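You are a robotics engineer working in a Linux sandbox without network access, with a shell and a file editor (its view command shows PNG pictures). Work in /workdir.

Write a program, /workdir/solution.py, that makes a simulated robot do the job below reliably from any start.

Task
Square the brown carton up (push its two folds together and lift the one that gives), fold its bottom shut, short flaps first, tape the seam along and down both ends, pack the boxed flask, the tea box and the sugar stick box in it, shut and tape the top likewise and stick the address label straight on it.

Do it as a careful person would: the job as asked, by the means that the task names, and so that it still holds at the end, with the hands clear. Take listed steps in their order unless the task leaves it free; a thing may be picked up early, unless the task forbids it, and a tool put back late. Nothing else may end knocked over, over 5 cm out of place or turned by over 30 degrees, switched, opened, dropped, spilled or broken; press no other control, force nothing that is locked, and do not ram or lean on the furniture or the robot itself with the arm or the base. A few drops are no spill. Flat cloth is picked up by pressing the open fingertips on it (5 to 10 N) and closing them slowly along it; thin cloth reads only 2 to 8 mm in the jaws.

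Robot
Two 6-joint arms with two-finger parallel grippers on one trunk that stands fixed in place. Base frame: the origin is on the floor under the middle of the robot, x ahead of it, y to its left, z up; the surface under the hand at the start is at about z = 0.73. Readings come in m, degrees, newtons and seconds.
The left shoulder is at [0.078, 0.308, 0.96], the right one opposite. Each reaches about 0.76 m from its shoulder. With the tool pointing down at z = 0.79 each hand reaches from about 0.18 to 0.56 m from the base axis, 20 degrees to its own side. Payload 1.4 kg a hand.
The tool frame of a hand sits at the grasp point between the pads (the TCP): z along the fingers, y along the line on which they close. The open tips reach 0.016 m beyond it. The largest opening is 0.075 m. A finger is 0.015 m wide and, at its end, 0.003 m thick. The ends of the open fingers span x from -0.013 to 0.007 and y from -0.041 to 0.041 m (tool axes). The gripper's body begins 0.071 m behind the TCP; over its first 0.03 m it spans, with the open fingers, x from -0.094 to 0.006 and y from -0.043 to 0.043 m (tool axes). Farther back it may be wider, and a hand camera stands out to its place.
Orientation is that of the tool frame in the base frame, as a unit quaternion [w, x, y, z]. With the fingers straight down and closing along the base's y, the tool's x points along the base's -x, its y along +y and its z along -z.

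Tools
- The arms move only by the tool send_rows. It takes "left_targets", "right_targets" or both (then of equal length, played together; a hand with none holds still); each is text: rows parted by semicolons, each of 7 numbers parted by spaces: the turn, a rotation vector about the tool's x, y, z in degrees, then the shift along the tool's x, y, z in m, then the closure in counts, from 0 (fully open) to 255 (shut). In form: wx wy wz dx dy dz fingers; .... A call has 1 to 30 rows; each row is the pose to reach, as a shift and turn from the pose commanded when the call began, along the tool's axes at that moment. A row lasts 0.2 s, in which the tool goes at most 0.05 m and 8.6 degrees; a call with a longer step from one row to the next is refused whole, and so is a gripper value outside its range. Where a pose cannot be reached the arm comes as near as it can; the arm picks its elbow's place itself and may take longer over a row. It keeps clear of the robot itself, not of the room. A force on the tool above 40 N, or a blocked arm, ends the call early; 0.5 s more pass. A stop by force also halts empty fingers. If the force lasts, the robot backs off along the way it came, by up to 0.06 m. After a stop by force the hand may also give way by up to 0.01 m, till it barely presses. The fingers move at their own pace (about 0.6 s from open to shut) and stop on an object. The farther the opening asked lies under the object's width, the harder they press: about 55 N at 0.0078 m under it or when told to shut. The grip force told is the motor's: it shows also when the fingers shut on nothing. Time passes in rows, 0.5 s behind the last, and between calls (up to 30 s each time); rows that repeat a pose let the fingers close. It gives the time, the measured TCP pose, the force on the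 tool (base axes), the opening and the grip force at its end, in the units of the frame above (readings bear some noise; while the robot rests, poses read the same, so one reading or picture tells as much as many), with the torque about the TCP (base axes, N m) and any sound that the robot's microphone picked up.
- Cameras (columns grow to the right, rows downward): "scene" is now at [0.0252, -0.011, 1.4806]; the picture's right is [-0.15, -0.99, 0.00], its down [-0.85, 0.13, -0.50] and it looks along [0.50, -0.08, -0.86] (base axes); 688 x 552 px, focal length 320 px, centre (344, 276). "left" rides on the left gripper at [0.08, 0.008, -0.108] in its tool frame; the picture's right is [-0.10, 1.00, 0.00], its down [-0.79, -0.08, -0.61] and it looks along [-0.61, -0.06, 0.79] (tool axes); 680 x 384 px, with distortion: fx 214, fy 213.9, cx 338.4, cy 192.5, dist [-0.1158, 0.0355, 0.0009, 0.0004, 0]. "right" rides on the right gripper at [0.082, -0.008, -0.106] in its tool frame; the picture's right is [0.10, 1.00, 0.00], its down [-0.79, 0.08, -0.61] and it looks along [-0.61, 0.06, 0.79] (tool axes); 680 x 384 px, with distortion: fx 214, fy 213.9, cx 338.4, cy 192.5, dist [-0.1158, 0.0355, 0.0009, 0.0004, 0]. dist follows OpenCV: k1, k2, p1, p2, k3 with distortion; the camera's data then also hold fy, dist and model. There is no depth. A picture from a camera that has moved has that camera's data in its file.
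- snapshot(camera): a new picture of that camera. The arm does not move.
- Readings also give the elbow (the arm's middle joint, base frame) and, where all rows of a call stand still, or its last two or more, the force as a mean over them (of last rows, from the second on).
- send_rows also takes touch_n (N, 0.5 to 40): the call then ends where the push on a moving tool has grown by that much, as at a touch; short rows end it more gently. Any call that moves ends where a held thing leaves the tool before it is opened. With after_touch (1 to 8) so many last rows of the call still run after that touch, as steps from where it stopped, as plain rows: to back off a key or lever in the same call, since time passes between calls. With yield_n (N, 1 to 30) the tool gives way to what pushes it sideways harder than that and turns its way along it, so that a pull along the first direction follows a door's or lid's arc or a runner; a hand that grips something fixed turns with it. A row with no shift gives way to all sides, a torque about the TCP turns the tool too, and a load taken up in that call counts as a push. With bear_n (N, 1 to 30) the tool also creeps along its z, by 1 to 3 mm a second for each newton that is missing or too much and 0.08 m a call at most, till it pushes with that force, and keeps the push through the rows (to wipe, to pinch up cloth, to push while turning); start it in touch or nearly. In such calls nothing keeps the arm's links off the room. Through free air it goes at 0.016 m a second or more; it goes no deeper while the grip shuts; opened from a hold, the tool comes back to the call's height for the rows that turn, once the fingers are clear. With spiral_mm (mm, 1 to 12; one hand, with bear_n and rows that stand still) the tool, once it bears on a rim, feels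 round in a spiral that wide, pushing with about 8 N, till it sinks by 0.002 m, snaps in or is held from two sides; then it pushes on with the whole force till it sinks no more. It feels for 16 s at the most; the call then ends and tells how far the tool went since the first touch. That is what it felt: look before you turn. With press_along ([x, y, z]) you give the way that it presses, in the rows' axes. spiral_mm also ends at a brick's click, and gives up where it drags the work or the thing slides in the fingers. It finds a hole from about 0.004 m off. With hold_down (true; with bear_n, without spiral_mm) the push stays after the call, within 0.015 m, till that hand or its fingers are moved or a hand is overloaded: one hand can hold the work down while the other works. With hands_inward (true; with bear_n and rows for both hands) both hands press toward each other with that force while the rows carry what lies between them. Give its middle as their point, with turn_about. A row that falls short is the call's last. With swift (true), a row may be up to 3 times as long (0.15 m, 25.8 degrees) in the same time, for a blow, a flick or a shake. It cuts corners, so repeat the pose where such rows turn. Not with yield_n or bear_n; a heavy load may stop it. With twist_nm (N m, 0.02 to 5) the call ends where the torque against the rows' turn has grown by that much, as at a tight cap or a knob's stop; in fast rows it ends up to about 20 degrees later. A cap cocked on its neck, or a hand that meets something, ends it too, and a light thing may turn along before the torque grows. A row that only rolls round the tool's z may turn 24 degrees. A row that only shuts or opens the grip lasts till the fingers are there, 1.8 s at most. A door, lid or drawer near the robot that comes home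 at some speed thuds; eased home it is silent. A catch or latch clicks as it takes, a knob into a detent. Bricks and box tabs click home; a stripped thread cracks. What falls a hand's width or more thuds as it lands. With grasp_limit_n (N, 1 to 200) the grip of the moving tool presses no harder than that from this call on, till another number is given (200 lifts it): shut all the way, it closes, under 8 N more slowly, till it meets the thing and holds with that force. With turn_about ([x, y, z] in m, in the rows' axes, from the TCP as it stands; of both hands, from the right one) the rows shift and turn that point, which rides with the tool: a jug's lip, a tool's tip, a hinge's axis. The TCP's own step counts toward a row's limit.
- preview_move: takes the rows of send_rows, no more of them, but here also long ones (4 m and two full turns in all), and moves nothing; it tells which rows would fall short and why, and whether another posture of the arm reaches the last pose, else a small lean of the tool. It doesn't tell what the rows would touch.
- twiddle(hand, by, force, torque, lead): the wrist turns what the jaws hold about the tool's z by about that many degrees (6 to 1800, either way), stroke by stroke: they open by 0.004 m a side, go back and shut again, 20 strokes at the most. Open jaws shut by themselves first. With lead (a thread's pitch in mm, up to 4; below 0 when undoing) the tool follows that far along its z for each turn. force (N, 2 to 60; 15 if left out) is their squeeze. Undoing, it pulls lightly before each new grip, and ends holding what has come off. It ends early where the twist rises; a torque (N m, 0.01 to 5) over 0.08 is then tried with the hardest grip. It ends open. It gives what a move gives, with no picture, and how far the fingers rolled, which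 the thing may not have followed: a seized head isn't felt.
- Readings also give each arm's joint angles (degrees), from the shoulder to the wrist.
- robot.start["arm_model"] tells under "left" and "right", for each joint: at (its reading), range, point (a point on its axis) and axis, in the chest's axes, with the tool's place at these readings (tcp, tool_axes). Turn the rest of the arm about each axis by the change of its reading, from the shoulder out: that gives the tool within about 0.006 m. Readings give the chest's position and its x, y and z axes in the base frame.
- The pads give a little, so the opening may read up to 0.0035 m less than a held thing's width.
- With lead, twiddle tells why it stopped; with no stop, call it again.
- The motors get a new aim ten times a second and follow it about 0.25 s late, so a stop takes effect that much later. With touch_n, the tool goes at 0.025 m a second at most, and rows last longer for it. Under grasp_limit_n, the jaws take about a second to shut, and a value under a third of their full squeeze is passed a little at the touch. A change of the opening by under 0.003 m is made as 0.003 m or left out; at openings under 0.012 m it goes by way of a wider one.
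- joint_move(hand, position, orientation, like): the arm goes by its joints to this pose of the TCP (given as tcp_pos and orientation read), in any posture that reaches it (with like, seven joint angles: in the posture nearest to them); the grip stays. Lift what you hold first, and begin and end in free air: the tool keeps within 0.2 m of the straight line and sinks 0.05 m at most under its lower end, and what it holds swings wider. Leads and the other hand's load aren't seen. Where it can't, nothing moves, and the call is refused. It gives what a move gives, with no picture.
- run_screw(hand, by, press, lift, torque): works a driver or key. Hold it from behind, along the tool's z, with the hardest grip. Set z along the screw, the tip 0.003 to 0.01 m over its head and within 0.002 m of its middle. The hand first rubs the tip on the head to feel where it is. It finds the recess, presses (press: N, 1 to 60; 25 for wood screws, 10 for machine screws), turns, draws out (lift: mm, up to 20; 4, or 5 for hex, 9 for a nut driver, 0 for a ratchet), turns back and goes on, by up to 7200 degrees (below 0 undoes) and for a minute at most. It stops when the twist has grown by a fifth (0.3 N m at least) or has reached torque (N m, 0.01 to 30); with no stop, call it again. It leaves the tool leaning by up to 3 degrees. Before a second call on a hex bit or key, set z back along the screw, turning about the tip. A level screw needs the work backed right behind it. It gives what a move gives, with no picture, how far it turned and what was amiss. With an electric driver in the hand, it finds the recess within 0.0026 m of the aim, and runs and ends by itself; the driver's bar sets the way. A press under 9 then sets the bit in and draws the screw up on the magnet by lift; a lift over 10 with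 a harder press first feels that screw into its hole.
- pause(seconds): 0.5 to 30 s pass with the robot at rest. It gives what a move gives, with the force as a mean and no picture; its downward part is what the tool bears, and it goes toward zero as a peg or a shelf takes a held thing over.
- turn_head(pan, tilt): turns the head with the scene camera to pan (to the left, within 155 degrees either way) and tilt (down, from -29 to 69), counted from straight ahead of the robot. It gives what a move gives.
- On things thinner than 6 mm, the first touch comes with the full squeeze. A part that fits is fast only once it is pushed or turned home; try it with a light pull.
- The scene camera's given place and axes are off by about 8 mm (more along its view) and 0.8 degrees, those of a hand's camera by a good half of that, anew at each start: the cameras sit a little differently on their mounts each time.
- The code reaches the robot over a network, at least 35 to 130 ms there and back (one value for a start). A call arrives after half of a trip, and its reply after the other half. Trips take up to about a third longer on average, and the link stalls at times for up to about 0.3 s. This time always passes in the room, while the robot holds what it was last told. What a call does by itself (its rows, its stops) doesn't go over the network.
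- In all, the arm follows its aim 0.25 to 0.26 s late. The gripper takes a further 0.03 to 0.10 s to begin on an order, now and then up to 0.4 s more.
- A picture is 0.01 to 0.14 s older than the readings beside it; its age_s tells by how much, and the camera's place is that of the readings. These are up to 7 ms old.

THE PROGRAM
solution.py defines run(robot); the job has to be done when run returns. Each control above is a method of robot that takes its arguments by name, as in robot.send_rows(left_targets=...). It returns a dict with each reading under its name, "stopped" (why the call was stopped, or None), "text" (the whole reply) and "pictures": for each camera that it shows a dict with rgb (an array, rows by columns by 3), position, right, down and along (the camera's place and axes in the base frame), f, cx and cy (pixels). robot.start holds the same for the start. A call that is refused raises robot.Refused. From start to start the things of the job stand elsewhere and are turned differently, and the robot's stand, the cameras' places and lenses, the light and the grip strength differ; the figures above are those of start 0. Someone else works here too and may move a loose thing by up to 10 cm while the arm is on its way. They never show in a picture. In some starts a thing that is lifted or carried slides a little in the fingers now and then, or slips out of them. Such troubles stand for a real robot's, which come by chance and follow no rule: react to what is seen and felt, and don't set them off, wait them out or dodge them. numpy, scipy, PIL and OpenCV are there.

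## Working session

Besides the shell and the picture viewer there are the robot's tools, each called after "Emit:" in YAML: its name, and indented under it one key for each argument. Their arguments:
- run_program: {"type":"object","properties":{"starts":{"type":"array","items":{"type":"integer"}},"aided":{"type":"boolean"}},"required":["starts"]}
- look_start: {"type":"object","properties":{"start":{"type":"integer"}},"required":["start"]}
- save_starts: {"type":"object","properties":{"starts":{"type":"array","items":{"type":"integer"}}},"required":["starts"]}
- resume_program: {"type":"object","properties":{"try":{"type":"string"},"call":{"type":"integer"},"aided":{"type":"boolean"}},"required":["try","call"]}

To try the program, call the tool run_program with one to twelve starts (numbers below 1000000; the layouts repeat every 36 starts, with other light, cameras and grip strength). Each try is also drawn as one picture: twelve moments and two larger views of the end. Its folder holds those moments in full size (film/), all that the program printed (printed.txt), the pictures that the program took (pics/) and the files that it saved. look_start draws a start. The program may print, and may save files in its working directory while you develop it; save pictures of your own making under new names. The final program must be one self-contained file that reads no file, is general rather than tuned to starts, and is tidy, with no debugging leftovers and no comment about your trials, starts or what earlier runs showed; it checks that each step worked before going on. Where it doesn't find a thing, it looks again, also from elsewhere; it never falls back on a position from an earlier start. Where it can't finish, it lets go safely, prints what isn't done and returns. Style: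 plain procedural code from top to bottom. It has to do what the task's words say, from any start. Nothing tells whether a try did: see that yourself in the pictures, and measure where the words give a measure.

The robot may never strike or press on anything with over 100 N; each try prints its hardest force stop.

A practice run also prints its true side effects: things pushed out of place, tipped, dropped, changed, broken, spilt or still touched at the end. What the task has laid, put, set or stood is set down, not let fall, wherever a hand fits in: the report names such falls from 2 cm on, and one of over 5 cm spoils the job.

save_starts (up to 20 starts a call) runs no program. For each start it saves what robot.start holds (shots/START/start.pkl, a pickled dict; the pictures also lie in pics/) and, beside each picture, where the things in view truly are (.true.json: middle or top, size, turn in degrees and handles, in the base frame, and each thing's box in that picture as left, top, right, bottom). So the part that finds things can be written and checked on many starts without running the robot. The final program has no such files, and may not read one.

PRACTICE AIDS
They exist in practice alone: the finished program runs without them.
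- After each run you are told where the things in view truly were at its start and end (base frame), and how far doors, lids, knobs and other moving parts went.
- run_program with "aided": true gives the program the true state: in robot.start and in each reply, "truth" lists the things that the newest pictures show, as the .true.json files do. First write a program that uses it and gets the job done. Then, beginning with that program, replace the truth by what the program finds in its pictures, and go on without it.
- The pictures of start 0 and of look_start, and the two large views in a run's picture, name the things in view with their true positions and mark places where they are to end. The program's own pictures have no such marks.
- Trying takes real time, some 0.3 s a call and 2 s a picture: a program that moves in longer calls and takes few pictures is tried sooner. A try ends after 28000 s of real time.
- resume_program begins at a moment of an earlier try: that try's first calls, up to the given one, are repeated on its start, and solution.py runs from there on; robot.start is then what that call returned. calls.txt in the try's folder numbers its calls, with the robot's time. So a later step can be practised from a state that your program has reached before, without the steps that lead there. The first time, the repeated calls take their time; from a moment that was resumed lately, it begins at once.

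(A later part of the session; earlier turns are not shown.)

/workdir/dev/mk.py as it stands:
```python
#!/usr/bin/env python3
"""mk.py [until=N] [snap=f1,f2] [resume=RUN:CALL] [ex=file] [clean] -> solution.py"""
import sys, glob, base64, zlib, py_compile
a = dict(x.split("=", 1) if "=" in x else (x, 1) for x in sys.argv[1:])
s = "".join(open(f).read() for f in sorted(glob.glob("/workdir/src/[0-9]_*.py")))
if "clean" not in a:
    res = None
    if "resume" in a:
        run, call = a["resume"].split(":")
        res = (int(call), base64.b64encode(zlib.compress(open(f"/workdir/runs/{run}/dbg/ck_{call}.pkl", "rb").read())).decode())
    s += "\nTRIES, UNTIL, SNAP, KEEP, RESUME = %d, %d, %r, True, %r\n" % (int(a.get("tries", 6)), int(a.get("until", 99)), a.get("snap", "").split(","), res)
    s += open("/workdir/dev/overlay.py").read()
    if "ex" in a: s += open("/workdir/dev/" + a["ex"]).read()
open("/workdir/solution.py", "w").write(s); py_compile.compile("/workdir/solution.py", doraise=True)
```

```bash
cd /workdir; export OMP_NUM_THREADS=1 OPENBLAS_NUM_THREADS=1; python3 dev/mk.py tries=3; cat src/5_close.py
```

```text
# ---------------------------------------------------------------- folding the flaps

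# A `box` is the middle of the standing carton's rim and its yaw. Places on it are counted along the seam toward the hand's
# own end, across it toward the far wall, and up from the rim.
LAST = 72


def at_box(hand, box, place, toe, lean, spin=0, width=0.0, spot=(0.003, 0, 0.016), push=(0, 0, 0), twist=0.0):
    """The hand's `spot` at a place on the box; the tool points down, toed toward the middle and leant toward the far wall."""
    centre, yaw = box
    axes = np.column_stack([SIDE[hand] * heading(yaw + 90), heading(yaw), Z])
    R = turn(Z, yaw) @ turn(Y, -lean) @ turn(X, -SIDE[hand] * toe) @ tool(spin, 90)
    point = centre + axes @ place
    return way(point - R @ spot, R, width, axes @ push, point, -twist * heading(yaw + 90))


def on_short_flap(hand, box, up, width, pull=0.0):
    return at_box(hand, box, (0.1218, -0.01, up), 0, 35, 0, width, push=(pull, 0, 0))


def behind_short_flap(hand, box, angle, radius, push=0.0, off=0.004):
    """The inner finger on the outside of a short flap that is folded by `angle`."""
    place = (0.1218 + off * cos(angle) - radius * sin(angle), -0.01, radius * cos(angle) + off * sin(angle) - 0.0045)
    return at_box(hand, box, place, 0, 35, 0, WIDE, (0.003, -SIDE[hand] * 0.0395, 0.016), (-push * cos(angle), 0, -push * sin(angle)))


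def on_long_flap(box, side, angle, width=0.0, down=4.0, twist=0.45, out=0.0, rise=0.0):
    """The left hand pinching the end of the far (1) or near (-1) long flap, which is folded by `angle`."""
    place = (0.09 + out, side * (0.085 - 0.062 * sin(angle) + 0.002 * cos(angle)), 0.062 * cos(angle) + 0.002 * sin(angle) + rise)
    return at_box("left", box, place, 68 if side > 0 else 62, side * angle, -90, width, push=(0, 0, -down), twist=side * twist)


def edge_on(box, place, toe, lean, down=0.0, back=0.0):
    """The right hand with the long edge of its shut fingers underneath, along the seam."""
    return at_box("right", box, place, toe, lean, -90, spot=(-0.013, 0, 0.016), push=(0, -back, -down))


def on_far_flap(box, up, down=0.0):
    return edge_on(box, (0.01, 0.022, up), 32, np.interp(up, (0.02, 0.1), (0, 12)), down, 0.2 * down)


def across(box, up, down=0.0, along=-0.02):
    """The right hand's long edge across the seam."""
    R, seam = tool(box[1], 46), box[0] + (0.004 + up) * Z + along * heading(box[1] + 90)
    return way(seam + 0.035 * heading(box[1]) - R @ [-0.013, 0, 0.016], R, 0.0, -down * Z, seam)


def astride(box, up, down=0.0, out=0.0):
    """The left hand with a fingertip on each long flap. It pushes a little along the seam, too, which spares its wrist."""
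    return at_box("left", box, (0.095 + out, 0, up), 45, 0, -90, 0.044, (0.007, 0, 0.016), (-down / 6, 0, -down))


def pinching_ease(box, things):
    return min(ease(hand, [on_short_flap(hand, box, 0.125, 0.06), on_short_flap(hand, box, 0.055, 0, 3)], things) for hand in HANDS)


def folding_ease(box, things):
    short = [[on_short_flap(hand, box, 0.125, 0.06), behind_short_flap(hand, box, 0, 0.11, 0, 0.02), behind_short_flap(hand, box, 115, 0.054, 7)] for hand in HANDS]
    left = [on_long_flap(box, 1, 0, 0.06, 0, 0, 0.06, 0.03), on_long_flap(box, 1, LAST), on_long_flap(box, -1, LAST)]
    right = [edge_on(box, (-0.058, -0.02, 0.12), 38, 15), edge_on(box, (-0.058, -0.036, -0.016), 38, 3, 5), on_far_flap(box, 0.006, 8)]
    return min(ease("left", short[0] + left, things), ease("right", short[1] + right, things))


def bend(flaps, angle):
    """Notes how far flaps, by their numbers, have been folded at the most."""
    STATE["bent"][flaps] = np.maximum(STATE["bent"][flaps], angle)


def square_by_short_flaps(box, goal):
    """Pulls the carton square between both hands and sets it in place."""
    def pinch(box, *stage):
        return lambda hand: on_short_flap(hand, box, *stage)

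    for hand in HANDS:
        travel(hand, pinch(box, 0.125, 0.06)(hand))
    confirm_carton()
    both(pinch(box, 0.11, 0.06), pinch(box, 0.055, 0.06), speed=0.08)
    both(pinch(box, 0.055, 0), grasp_limit_n=15)
    check(all(opening(hand) > 0.0015 for hand in HANDS), "a short flap isn't in the jaws")
    both(*[pinch(blend(box, goal, part), 0.057, 0, 3) for part in (0.25, 0.5, 0.75, 1)], speed=0.07, spin=25)
    note_carton(STATE["form"], goal)
    both(pinch(goal, 0.057, 0), pinch(goal, 0.057, 0.04), pinch(goal, 0.057, 0.04), pinch(goal, 0.105, 0.04), speed=0.08)


def fold_short_flaps():
    """Folds the short flaps past level, so that they stay mostly down."""
    form, box = STATE["form"], find_carton()

    def fold(*stage):
        return lambda hand: behind_short_flap(hand, box, *stage)

    if not STATE["bent"].any():
        square_by_short_flaps(box, on_rim(form, PLAN["shut " + form]))
        box = on_rim(form, PLAN["shut " + form])
    else:
        for hand in HANDS:
            travel(hand, fold(0, 0.115, 0, 0.02)(hand))
    both(fold(0, 0.115, 0, 0.02), fold(0, 0.072, 0, 0.02), speed=0.1)
    bend([0, 2], 90)
    both(*[fold(angle, 0.068, 3) for angle in (0, 15, 30)], fold(45, 0.068, 3.5), fold(60, 0.063, 4), fold(75, 0.056, 5), fold(90, 0.052, 5), speed=0.06)
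    both(fold(125 if form == "bottom up" else 115, 0.054, 7), speed=0.05)
    check(all(lag(hand)[2] < 0.025 for hand in HANDS), "a short flap doesn't go down")
    bend([0, 2], 118)
    both(fold(90, 0.052, 2), fold(60, 0.06), fold(18, 0.13), speed=0.08)
    note_carton(form, box, sprung_back())


def pinch_long_flap(box, side, angle, out=0.0):
    move("left", on_long_flap(box, side, angle, 0.06, 0, 0, 0.05, 0.01), on_long_flap(box, side, angle, 0.06, 0, 0, out), speed=0.08)
    move("left", on_long_flap(box, side, angle, 0, 0, 0, out), grasp_limit_n=50)
    check(opening("left") > 0.0012, "a long flap isn't in the jaws")


def steer(box, goal, *hold):
    """Slides and turns the carton by its pinched near flap."""
    move("left", *[on_long_flap(blend(box, goal, part), -1, *hold) for part in np.linspace(0.1, 1, 10)], speed=0.06, spin=20)


def steer_back():
    """Takes a half-shut carton back to where its flaps are folded, if it stands elsewhere."""
    form, box, near = STATE["form"], find_carton(), sprung_back()[1]
    goal = on_rim(form, PLAN["shut " + form])
    if apart(box, goal) > 0.04:
        travel("left", on_long_flap(box, -1, near, 0.06, 0, 0, 0.06, 0.03))
        pinch_long_flap(box, -1, near, -0.005)
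        steer(box, goal, near, 0, 1, 0, -0.005)
        note_carton(form, goal, sprung_back())
        move("left", *[on_long_flap(goal, -1, near, 0.03, 0, 0, out) for out in (0, 0, 0.06)], speed=0.08)
        rest("left")


def roll_long_flap(box, side, angles, out=0.0):
    move("left", *[on_long_flap(box, side, angle, 0, 2 if side < 0 and angle < 50 else 4, out=out) for angle in angles], speed=0.05, spin=20)
    bend([2 + side], angles[-1] - skew("left"))
    check(skew("left") < 15, "a long flap doesn't go down")


def fold_long_flaps():
    """Rolls the far flap over the short ones while the right hand holds these down, then the near one. The left hand keeps hold of that."""
    form, box, (_, near, _, far) = STATE["form"], find_carton(), sprung_back()
    travel("left", on_long_flap(box, 1, far, 0.06, 0, 0, 0.06, 0.03))
    travel("right", edge_on(box, (-0.058, -0.02, 0.12), 38, 15) if near < 15 else edge_on(box, (0.01, -0.02, 0.12), 34, 12))
    confirm_carton()
    if near < 15:
        move("right", edge_on(box, (-0.05, -0.03, 0.08), 42, 6), edge_on(box, (-0.05, -0.036, 0.06), 46, 3), speed=0.08, grasp_limit_n=200)
        trim("right")
        move("right", edge_on(box, (-0.066, -0.036, 0.045), 48, 3), edge_on(box, (-0.066, -0.036, 0.01), 40, 3, 3),
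             edge_on(box, (-0.058, -0.036, -0.016), 38, 3, 5), speed=0.05)
        check(lag("right")[2] < 0.015, "the short flaps don't go down")
    pinch_long_flap(box, 1, far)
    roll_long_flap(box, 1, np.linspace(far, 52, 5)[1:])
    untrim("right")
    if near < 15:
        move("right", edge_on(box, (-0.04, -0.036, 0.06), 38, 6), edge_on(box, (0.01, -0.02, 0.11), 34, 12), speed=0.08)
    roll_long_flap(box, 1, (55, 64, LAST))
    move("right", on_far_flap(box, 0.1), on_far_flap(box, 0.04), speed=0.1)
    follow({"right": [on_far_flap(box, 0.022), on_far_flap(box, 0.016, 7)],
            "left": [on_long_flap(box, 1, LAST), on_long_flap(box, 1, LAST, 0, 1, 0.1)]}, speed=0.05)
    move("left", *[on_long_flap(box, 1, LAST, 0.014, 0, 0, out) for out in (0, 0, 0.06)], speed=0.08)
    move("right", on_far_flap(box, 0.006, 8), speed=0.05)
    bend([3], 90)
    box = find_carton((90, near, 90, 86))
    move("left", on_long_flap(box, 1, 0, 0.06, 0, 0, 0.06, 0.02), on_long_flap(box, -1, near, 0.06, 0, 0, 0.06, 0.01), speed=0.1)
    pinch_long_flap(box, -1, near, -0.005)
    roll_long_flap(box, -1, np.linspace(near, LAST, 7)[1:], -0.005)
    move("right", on_far_flap(box, 0.03, 2), edge_on(box, (0.1, 0, 0.13), 20, 25), speed=0.08)
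    note_carton(form, box, (90, LAST, 90, 84))
    return box


def hold_shut(box):
    """Turns the carton by its near flap to where it is taped, and changes the left hand's hold to one on top of both flaps."""
    form = STATE["form"]
    goal = on_rim(form, PLAN["tape " + form])
    held = blend(box, goal, 1.07 if form == "upright" else 1)
    steer(box, held, LAST + 5, 0, 2)
    note_carton(form, goal, (90, LAST, 90, 84))
    box = find_carton()
    travel("right", across(box, 0.09))
    move("right", across(box, 0.03), speed=0.08, grasp_limit_n=200)
    trim("right")
    follow({"right": [across(box, 0.02), across(box, 0.016, 8)],
            "left": [on_long_flap(held, -1, LAST), on_long_flap(held, -1, LAST, 0, 1, 0.1)]}, speed=0.06)
    move("left", *[on_long_flap(held, -1, LAST, 0.014, 0, 0, 0, 0.005)] * 2, on_long_flap(held, -1, LAST, 0.014, 0, 0, 0.045, 0.02), speed=0.08)
    move("right", across(box, 0, 13), speed=0.06)
    box = find_carton((90, 75, 90, 90))
    move("left", astride(box, 0.05, 0, 0.06), astride(box, 0.04), astride(box, 0.012), speed=0.1)
    follow({"left": [astride(box, 0.004), astride(box, 0.004, 15)], "right": [across(box, 0, 13), across(box, 0)]}, speed=0.05)
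    bend([1], 90)
    untrim("right")
    move("right", across(box, 0.06), speed=0.1)
    rest("right")
    check(lag("left")[2] < 0.01, "the long flaps don't lie flat")
    return find_carton(SHUT)


# ---------------------------------------------------------------- taping

ROLLER = np.array([0.1415, -0.0505, 0.029])
WALL = 0.1355


def rolling(box, along, up, tilt, ahead=0.0, down=0.0, aside=0.0, grasp=FOR_TAPING):
    """The gun upright with its roller over the seam, nose down but for `tilt`, pushing ahead along the seam and down."""
    centre, yaw = box
    forward_way = heading(yaw + 90)
    nose = -cos(tilt) * Z - sin(tilt) * forward_way
    axes = np.column_stack([nose, np.cross(-heading(yaw), nose), -heading(yaw)])
    roller = centre + along * forward_way + aside * heading(yaw) + (0.004 + up) * Z
    return holding(grasp, roller - axes @ ROLLER, axes, push=ahead * forward_way - down * Z, at=ROLLER)


def roller_on(box):
    """Where the roller is along the seam, beside it and over the shut flaps."""
    _, spot, grip = ARMS["right"]["grasp"]
    across, along, up = (point_of("right", (ROLLER - spot) @ grip) - box[0]) @ turn(Z, box[1])
    return along, across, up - 0.004


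def steadying(box, up, down=0.0):
    """The left hand on the taped far flap, clear of the gun."""
    R, tip = tool(box[1] - 125, 55), box[0] + turn(Z, box[1]) @ [0.03, -0.015, 0.004 + up]
    return way(tip - R @ [-0.013, 0, 0.016], R, 0.0, -down * Z, tip)


def beside(box):
    return at_box("left", box, (0.1, 0.15, 0.06), 45, 0, -90)


def taping_ease(box, things):
    gun = [rolling(box, *stage) for stage in ((-0.17, -0.04, 0), (-WALL, -0.06, 0, 6), (0.02, 0.012, 20, 1, 6), (WALL, -0.06, 45, -6),
                                              (WALL, -0.06, 25, -6), (0.14, 0.01, 45), (0.16, 0.04, 15))]
    left = [on_long_flap(box, -1, LAST + 5), on_long_flap(box, -1, LAST, 0.014, 0, 0, 0.045, 0.02), astride(box, 0.05, 0, 0.06),
            astride(box, 0.004, 15), beside(box), steadying(box, 0.05), steadying(box, 0, 15)]
    between = min(arms_apart(steadying(box, 0, 15), rolling(box, *stage)) for stage in ((0.1, 0.012, 42, 1, 6), (0.14, 0.01, 45, 1, 5)))
    return min(ease("right", gun, things, cover(FOR_TAPING)), ease("right", [across(box, 0.09), across(box, 0, 13)], things),
               ease("left", left, things), (between - 0.02) / 0.03)


def roll(box, *stages, speed=0.05):
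    """Takes the roller through stages and steers it back toward the seam. Tells whether tape was heard to unwind."""
    move("right", *[rolling(box, *stage, aside=STATE["aside"], grasp=ARMS["right"]["grasp"]) for stage in stages], speed=speed)
    STATE["aside"] = np.clip(STATE["aside"] - 0.6 * roller_on(box)[1], -0.015, 0.015)
    return "rip" in str(STATE["last"].get("heard"))


def note_slip():
    """Sees how the gun has slid and turned in the fingers, and allows for that from now on."""
    view, (p, R) = look(), pose("right")
    parts, evidence = shape("gun", dict(view, hidden=STATE["drawings"] | view["hidden"] & (view["colour"][..., 2] < -0.8)))[:2]

    def grasp(slip):
        return "gun", HANDLE + [slip[0], 0, slip[1]], turn(Y, slip[2]) @ FOR_TAPING[2]

    def model(slip):
        _, spot, grip = grasp(slip)
        return [p + (part - spot) @ grip @ R.T for part in parts]

    slip, match = locate(view, model, evidence, [np.zeros(3)], (0.002, 0.008, 5))
    if match > 0.5:
        ARMS["right"]["grasp"] = grasp(slip)
        check(abs(slip[2]) < 14, "the gun has slid too far in the fingers")


def start_strip(box):
    """Takes the gun and rolls it up the first end wall, while the left hand keeps the flaps shut. Returns where the roller met that wall."""
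    for _ in range(4):
        try:
            pick_up("right", FOR_TAPING, THINGS["gun"][1])
            travel("right", rolling(box, -0.17, -0.04, 0))
            note_slip()
            move("right", rolling(box, -0.155, -0.06, 0, grasp=ARMS["right"]["grasp"]), speed=0.06)
            trim("right")
            STATE["aside"] = 0.0
            heard = [roll(box, (-WALL, -0.06, 0), (-WALL, -0.06, 0, 6), speed=0.04)]
            wall = roller_on(box)[0]
            heard.append(roll(box, (wall, -0.025, 2, 6, -1.5), speed=0.04))
            if any(heard):
                return wall
            roll(box, (-WALL, -0.04, 0), (-0.17, -0.04, 0))
            raise Trouble("the tape doesn't take hold")
        except Trouble as trouble:
            print("Starting the strip: %s." % trouble)
            move("left", astride(box, 0.004, 15))
            let_go("right")
            rest("right")
            ready_gun()
    raise Trouble("the strip can't be started")


def mount_edge(box, wall):
    """Pushes the roller up the first wall till it slips over the edge, and sets it on the flaps."""
    for up in np.arange(-0.005, 0.04, 0.005):
        roll(box, (wall, up, 5, 5, -1.5), speed=0.04)
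        if roller_on(box)[0] > wall + 0.014:
            break
    along, _, up = roller_on(box)
    along = max(along - 0.004, wall + 0.024)
    roll(box, (along, up, 8, 1, 1), (along, 0.012, 8, 0.5, 7), speed=0.06)
    return along


def run_strip(box, wall):
    """Rolls the strip on along the seam and down the other end wall, and cuts it."""
    along = mount_edge(box, wall)
    while along > wall - 0.01 and roller_on(box)[0] > wall + 0.02:
        along -= 0.006
        roll(box, (along, 0.012, 8, 0, 6))
    if roller_on(box)[2] < -0.005:
        roll(box, (wall, -0.025, 5), (wall, -0.025, 5, 5))
        mount_edge(box, wall)
    roll(box, (-0.06, 0.012, 8, 1, 6))
    roll(box, (-0.02, 0.012, 10, 1, 7))
    check(roller_on(box)[2] > -0.012, "the roller isn't on the seam")
    move("left", astride(box, 0.004), astride(box, 0.04, 0, 0.02), beside(box), speed=0.1)
    lead = 0.0
    for along, tilt in ((0.02, 20), (0.06, 32), (0.1, 42)):
        STATE["sealed"] |= roll(box, (along - lead, 0.012, tilt, 1, 6), speed=0.06)
        lead += roller_on(box)[0] - along
    move("left", steadying(box, 0.05), steadying(box, 0.01), speed=0.1)
    move("left", steadying(box, 0, 15), speed=0.08)
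    end_strip(box, along - lead)
    untrim("right")
    move("left", steadying(box, 0), steadying(box, 0.04), beside(box), speed=0.1)


def end_strip(box, start):
    """Drops the roller over the last edge, rolls it up that wall nearly to the edge and down again, and cuts the tape."""
    for highest in (-0.019, -0.028):
        for along in np.arange(start + 0.01, 0.18, 0.01):
            if roller_on(box)[2] > -0.008:
                roll(box, (along, 0.01, 45, 1, 5))
        roll(box, (0.14, -0.04, 45), (WALL, -0.04, 45, -6))
        wall, _, height = roller_on(box)
        for up in np.arange(-0.034, 0, 0.006):
            if roller_on(box)[2] < highest:
                roll(box, (WALL, up, 45, -6), speed=0.04)
        if roller_on(box)[0] > wall - 0.005 and roller_on(box)[2] < -0.005:
            break
    low = np.clip(-0.1 - height, -0.075, -0.055)
    roll(box, (WALL, low, 45, -6, 1), speed=0.04)
    roll(box, (WALL, low, 25, -6), speed=0.04)
    roll(box, (0.145, -0.055, 27), (0.16, -0.03, 25), speed=0.06)
    roll(box, (0.16, 0.04, 15), speed=0.06)


def bare_length(view, box, path):
    """How much of a path over the carton, given along the seam and up from the rim at every 2 mm, shows bare card."""
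    points = box[0] + np.array([along * heading(box[1] + 90) + up * Z for along, up in path])
    warmth = (view["colour"][..., :2] @ BROWN) / np.dot(BROWN, BROWN)
    seam, *sides = [map_coordinates(warmth, project(view, points + aside * heading(box[1])).T[::-1], order=1) for aside in (0, -0.045, 0.045)]
    return 0.002 * ((np.min([seam, *sides], axis=0) > 0.7) & (seam < np.mean(sides, axis=0) + 0.2)).sum()


def before_first_wall(box):
    """A way from which the right hand's camera sees the end wall that faces away from the robot."""
    ways = [way(box[0] + turn(Z, box[1]) @ place, tool(box[1] + swing, pitch, roll), WIDE) for place, swing, pitch, roll in (
        ((0, -0.2, 0.04), 0, 20, 0), ((0, -0.2, 0.08), -15, 35, -45), ((-0.05, -0.23, 0.04), -15, 20, 0), ((-0.1, -0.2, 0.08), -15, 20, -45))]
    return max(ways, key=lambda option: ease("right", [option], obstacles()))


def missing_tape():
    """How much of the seam and of the end walls' upper part is seen without tape."""
    box, down = find_carton(SHUT), np.arange(0, -0.04, -0.002)
    missing = bare_length(look(), box, [(along, 0.004) for along in np.arange(-0.135, 0.1235, 0.002)] + [(0.1235, up) for up in down])
    travel("right", before_first_wall(box))
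    missing += bare_length(look("right"), box, [(-0.1235, up) for up in down])
    rest("right")
    return missing


def ready_gun():
    """Lays the gun so that it can be taken with the hand's camera toward its nose."""
    survey("gun")
    for _ in range(3):
        if grasp_ease("right", FOR_TAPING, THINGS["gun"], obstacles("gun")) < 0.3 or apart(THINGS["gun"], PLAN["gun"]) > 0.08:
            shift_gun(PLAN["gun"])
            rest("right")
            survey("gun")


def hold_sealed():
    """Sets the left hand on flaps that a strip with gaps already holds."""
    form = STATE["form"]
    box = slide_to(PLAN["tape " + form])
    travel("left", astride(box, 0.04))
    move("left", astride(box, 0.004), astride(box, 0.004, 15), speed=0.06)
    return find_carton(SHUT)


def shut_and_tape(end):
    prepare("gun")
    ready_gun()
    if STATE["bent"].max() < 100:
        fold_short_flaps()
    elif not STATE["sealed"]:
        steer_back()
    box = hold_sealed() if STATE["sealed"] else hold_shut(fold_long_flaps())
    run_strip(box, start_strip(box))
    put_down("right", PLAN["gun"])
    rest(*HANDS)
    STATE["strips"] += 1
    missing = missing_tape()
    check(missing < (0.009 if STATE["strips"] < 4 else 0.025), "the tape has a gap")
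    DONE.add(end + " taped")
    if end == "bottom":
        STATE.update(bent=np.zeros(4), sealed=False, strips=0)


def return_gun():
    survey("gun")
    shift_gun(STATE["gun place"])
    rest("right")
    survey("gun")
    check(apart(THINGS["gun"], STATE["gun place"]) < 0.03, "the gun isn't back in its place")
    DONE.add("gun back")
```

```bash
cd /workdir; cat src/9_run.py; cat dev/overlay.py
```

```text
# ---------------------------------------------------------------- the job

STEPS = [("find the things", get_bearings, lambda: "bearings" in DONE),
         ("square the carton", square_carton, lambda: STATE["form"] != "flat" and (STATE["form"] != "lying" or STATE["shear"] > -22)),
         ("stand it bottom up", stand_bottom_up, lambda: STATE["form"] not in ("flat", "lying")),
         ("shut and tape the bottom", lambda: shut_and_tape("bottom"), lambda: "bottom taped" in DONE),
         ("lay it on its end", lay_on_end, lambda: STATE["form"] in ("on end", "upright")),
         ("stand it upright", stand_upright, lambda: STATE["form"] == "upright"),
         ("pack the flask", lambda: pack("flask"), lambda: "flask" in DONE),
         ("pack the tea", lambda: pack("tea"), lambda: "tea" in DONE),
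         ("pack the sugar", lambda: pack("sugar"), lambda: "sugar" in DONE),
         ("shut and tape the top", lambda: shut_and_tape("top"), lambda: "top taped" in DONE),
         ("put the gun back", return_gun, lambda: "gun back" in DONE),
         ("stick the label on", stick_label, lambda: "label" in DONE)]
ATTEMPTS = 6


def begin(robot):
    for record in (STATE, THINGS, PLAN, DONE):
        record.clear()
    STATE.update({"robot": robot, "last": robot.start, "table colour": {}, "mount": {camera: np.zeros(6) for camera in ("scene", *HANDS)},
                  "form": "flat", "folds": OPEN, "bent": np.zeros(4), "sealed": False, "strips": 0})
    THINGS.update(unseen=(on_table(0.6, -0.2), 0, (0.8, 1.4, 0.08)), leaflet=(on_table(0.7, -0.2), 0, (0.2, 0.8, 0.27)))
    for hand in HANDS:
        ARMS[hand] = {"offset": np.zeros(6), "shift": np.zeros(3), "trim": np.zeros(6), "held": [], "aim": read_pose(hand), "adrift": False}
        ARMS[hand].update(way=way(*read_pose(hand), WIDE), home=joints(hand))


def stand_back():
    """Frees both hands and takes them aside."""
    for action in (let_go, rest, let_go, rest):
        for hand in HANDS:
            try:
                if not at_rest(hand):
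                    action(hand)
            except (Trouble, STATE["robot"].Refused) as trouble:
                print("Drawing the %s hand back: %s." % (hand, trouble))


def run(robot):
    begin(robot)
    attempts, upset = {name: 0 for name, _, _ in STEPS}, False
    while True:
        to_do = [(name, step) for name, step, done in STEPS if not done()]
        if not to_do:
            print("The carton is packed, taped and labelled.")
            return
        name, step = to_do[0]
        if attempts[name] == ATTEMPTS:
            print("Not done: %s." % ", ".join(name for name, _ in to_do))
            return
        try:
            if upset and "bearings" in DONE:
                recognise_carton()
            else:
                step()
                attempts[name] += 1
            upset = False
        except (Trouble, robot.Refused) as trouble:
            print("Trying to %s: %s." % (name, trouble))
            attempts[name] += 1
            upset = True
            stand_back()


# ================================================================ debug overlay
import sys, os, pickle, time, traceback, base64, zlib
DBG = {"calls": 0, "truth": {}, "told": {}, "ang": "", "n": 0}
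LOGF = open("log.txt", "w")
os.makedirs("dbg", exist_ok=True)
NAMES = {"boxed flask": "flask", "tea box": "tea", "sugar stick box": "sugar", "red tape gun": "gun", "label feeder": "feeder", "address label": "label",
         "brown carton": "C", "brown carton inside": "in"}


def log(*words):
    LOGF.write(("%d %.0fs " % (DBG["calls"], STATE["last"]["time_s"] if "last" in STATE else 0)) + " ".join(str(w) for w in words).replace(", ", ",") + "\n")
    LOGF.flush()


def mm(v):
    return (np.asarray(v) * 1000).round().astype(int).tolist()


class Spy:
    def __init__(s, robot):
        s.robot, s.start, s.Refused = robot, robot.start, robot.Refused
        s.note(robot.start)

    def note(s, r):
        for t in r.get("truth", []) or []:
            DBG["truth"][NAMES.get(t["name"], t["name"].replace("brown carton ", ""))] = dict(t, call=DBG["calls"])

    def __getattr__(s, name):
        def call(**k):
            DBG["calls"] += 1
            r = getattr(s.robot, name)(**k)
            s.note(r)
            for key in r:
                if "out of reach" in key:
                    log("SHORT", where(), key[:5], r[key][:110])
            if r.get("heard"):
                DBG["heard"] = DBG.get("heard", "") + " " + str(r["heard"])
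            if name == "snapshot":
                DBG["pic"] = r["pictures"][k["camera"]]
                if KEEP:
                    cv2.imwrite("dbg/%03d_%s_%s.jpg" % (DBG["calls"], k["camera"], DBG.get("tag") or where().split(":")[0]), np.asarray(DBG["pic"]["rgb"])[:, :, ::-1], [1, 92])
            return r
        return call


def where():
    f = sys._getframe(1)
    while f.f_code.co_name in ("move", "both", "travel", "rest", "roll", "follow", "call", "look", "logged", "snap", "survey", "find_carton", "find", "check", "accept_carton", "glance", "__getattr__") and f.f_back:
        f = f.f_back
    return "%s:%d" % (f.f_code.co_name, f.f_lineno)


def changes():
    s, T = "", DBG["truth"]
    for n, t in T.items():
        if "now" in t or t["call"] != DBG["calls"] or (n == "C" and "in" in T and T["in"]["call"] == DBG["calls"] and STATE["form"] in RIM):
            continue
        v = np.r_[np.array(t.get("centre", t.get("top"))) * 1000, t.get("yaw", 0), t.get("tilt", 0)]
        if n == "in" and STATE["form"] not in RIM:
            continue
        if n in DBG["told"] and np.abs(v - DBG["told"][n]).max() > 3.5:
            s += " %s=%s" % (n, v.round().astype(int).tolist())
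        if n not in DBG["told"] or np.abs(v - DBG["told"][n]).max() > 3.5:
            DBG["told"][n] = v
    for n, t in sorted(T.items()):
        if "now" in t and n not in ("back wall", "right wall") and t["call"] == DBG["calls"]:
            k = ("k" if "back" in n else n[0]) + n.split()[1][0]
            if abs(t["now"] - DBG["told"].get(k, 0)) > 2.5:
                DBG["told"][k] = t["now"]
                s += " %s=%d" % (k, t["now"])
    return s


def snap(camera="scene", tag=None):
    DBG["tag"] = tag
    STATE["robot"].snapshot(camera=camera)
    DBG["tag"] = None


_follow = follow


def follow(paths, **k):
    at, trouble = where(), None
    if sys._getframe(2).f_code.co_name == "travel":
        at += "T"
    try:
        _follow(paths, **k)
    except Trouble as e:
        trouble = e
    s = at
    for h in HANDS:
        if h in paths or ARMS[h]["way"][3].any():
            s += " |%s%s e%s r%.0f F%s o%.1f" % (h[0].upper(), mm(pose(h)[0]) if h in paths else "", mm(lag(h)), skew(h), np.round(STATE["last"][h + "_wrist_force"]).astype(int).tolist(), 1000 * opening(h))
    if "right" in paths and sys._getframe(2).f_code.co_name == "roll":
        s += " ro%s" % mm(roller_on(sys._getframe(2).f_locals["box"]))
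    log(s, "|" + changes(), DBG.pop("heard", ""), "STOP %s" % trouble if trouble else "")
    if trouble or at.split(":")[0] in SNAP:
        snap("scene", at.replace(":", "_"))
    if trouble:
        raise trouble


_look = look


def look(camera="scene"):
    state = pickle.dumps(({k: dict(v, pictures=None) if k == "last" else v for k, v in STATE.items() if k != "robot"}, ARMS, THINGS, PLAN, DONE))
    view = _look(camera)
    picture = dict(DBG["pic"], rgb=cv2.imencode(".png", np.asarray(DBG["pic"]["rgb"]))[1])
    pickle.dump((camera, picture, state, {n: t for n, t in DBG["truth"].items() if t["call"] == DBG["calls"]}), open("dbg/look_%03d.pkl" % DBG["calls"], "wb"))
    return view


_find = find


def find(name, view):
    seen = _find(name, view)
    t, s = DBG["truth"].get(name), ""
    if seen:
        s = "%s %.0f" % (mm(THINGS[name][0][:2]), THINGS[name][1])
    if seen and t and t["call"] == DBG["calls"]:
        s += " err %s %.0f" % (mm(THINGS[name][0][:2] - t["centre"][:2]), wrap(THINGS[name][1] - t["yaw"] - 90 * (name in ("feeder", "leaflet")), 180))
    old = DBG.get("f" + name)
    DBG["f" + name] = THINGS.get(name) if seen else None
    if not seen or old is None or apart(old, THINGS[name]) > 0.008 or sys._getframe(1).f_code.co_name == "pick_up":
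        DBG["finds"] = DBG.get("finds", "") + " [%s %.2f %s]" % (name, seen, s)
    if sys._getframe(1).f_code.co_name not in ("survey", "<listcomp>"):
        log("  find", DBG.pop("finds", ""))
    return seen


_survey = survey


def survey(*needed):
    try:
        return _survey(*needed)
    finally:
        log("  survey", DBG.pop("finds", ""), changes())


_accept_carton, _match_carton, _bare_length, _find_label = accept_carton, match_carton, bare_length, find_label


def match_carton(view, form, folds, wide):
    found = _match_carton(view, form, folds, wide)
    if wide:
        DBG["wide"] = DBG.get("wide", "") + " %s:%.2f" % (form, found[0])
    return found


def accept_carton(match, form, x):
    try:
        return _accept_carton(match, form, x)
    finally:
        t, s = DBG["truth"].get("in"), ""
        if t and t["call"] == DBG["calls"] and form in RIM:
            s = "err %s %.0f" % (mm(x[:2] - t["top"][:2]), wrap(x[2] - t["yaw"] - 90, 180))
        log("  carton", where(), form, "%.2f" % match, mm(x[:2]), "%.0f" % x[2], "sh%.0f" % x[3], s, DBG.pop("wide", ""), changes())


def bare_length(*a):
    length = _bare_length(*a)
    log("  BARE", mm(length))
    return length


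def find_label(*a):
    label, match = _find_label(*a)
    t = DBG["truth"].get("label")
    log("  LABEL %.2f" % match, mm(label[0][:2]), "%.0f" % label[1], "true %s %.0f" % (mm(t["centre"]), t["yaw"]) if t else "")
    return label, match


_note_slip = note_slip


def note_slip():
    try:
        _note_slip()
    finally:
        (p, R), t, s = pose("right"), DBG["truth"].get("gun"), ""
        for _, spot, grip in (FOR_TAPING, ARMS["right"]["grasp"]):
            s += " err%s tilt %.1f" % (mm(p + R @ grip.T @ (0.029 * Z - spot) - (t["centre"] if t else 0)), np.degrees(np.arccos((R @ grip.T)[2, 2])))
        log("  SLIP", mm(spot - HANDLE), "%.1f" % rotvec(grip @ FOR_TAPING[2].T)[1], s, "true", t and t["tilt"])


_make_plan = make_plan


def make_plan(*a):
    STATE["scores"], t = {}, time.time()
    zones = _make_plan(*a)
    log("  plan", *["%s=%s%d(%.1f)" % (n, mm(p[0][:2]), p[1], STATE["scores"][n]) for n, p in PLAN.items() if n in STATE["scores"] and DBG.get("p" + n) is not p and not DBG.update({"p" + n: p})], "%.1fs" % (time.time() - t))
    return zones


_calibrate_arm = calibrate_arm


def calibrate_arm(hand, *a):
    try:
        _calibrate_arm(hand, *a)
    finally:
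        log("  calib", hand, ARMS[hand]["offset"].round(1).tolist(), mm(ARMS[hand]["shift"]), mm(STATE["mount"][hand]))


_check = check


def check(worked, complaint):
    if not worked:
        log("TROUBLE", where(), complaint)
        snap("scene", "trouble")
    _check(worked, complaint)


class Done(Exception):
    pass


def checkpoint(name, extra=None):
    state = {k: v for k, v in STATE.items() if k not in ("robot", "last")}
    pickle.dump((state, ARMS, THINGS, PLAN, DONE), open("dbg/ck_%d.pkl" % DBG["calls"], "wb"))
    log("=====", name, "real %.0fs" % (time.time() - T0))


def logged(number, name, step):
    def logged():
        if number > UNTIL:
            raise Done()
        checkpoint("%d %s" % (number, name), number)
        step()
    return logged


ATTEMPTS = TRIES
STEPS = [(name, logged(number, name, step), done) for number, (name, step, done) in enumerate(STEPS)]
_run, _begin, T0 = run, begin, time.time()


def begin(robot):
    _begin(robot)
    if RESUME:
        state, arms, things, plan, done = pickle.loads(zlib.decompress(base64.b64decode(RESUME[1])))
        DBG["calls"] = RESUME[0]
        THINGS.clear()
        STATE.update(state), [ARMS[h].update(arms[h]) for h in HANDS], THINGS.update(things), PLAN.update(plan)
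        DONE.update(done)


def run(robot):
    try:
        if "experiment" in globals():
            robot = Spy(robot)
            begin(robot)
            experiment(robot)
        else:
            _run(Spy(robot))
    except Done:
        pass
    except Exception:
        log("Traceback", [(f.name, f.lineno) for f in traceback.extract_tb(sys.exc_info()[2])], repr(sys.exc_info()[1]))
        print(traceback.format_exc()[-100:])
    log("END real %.0fs" % (time.time() - T0))
```

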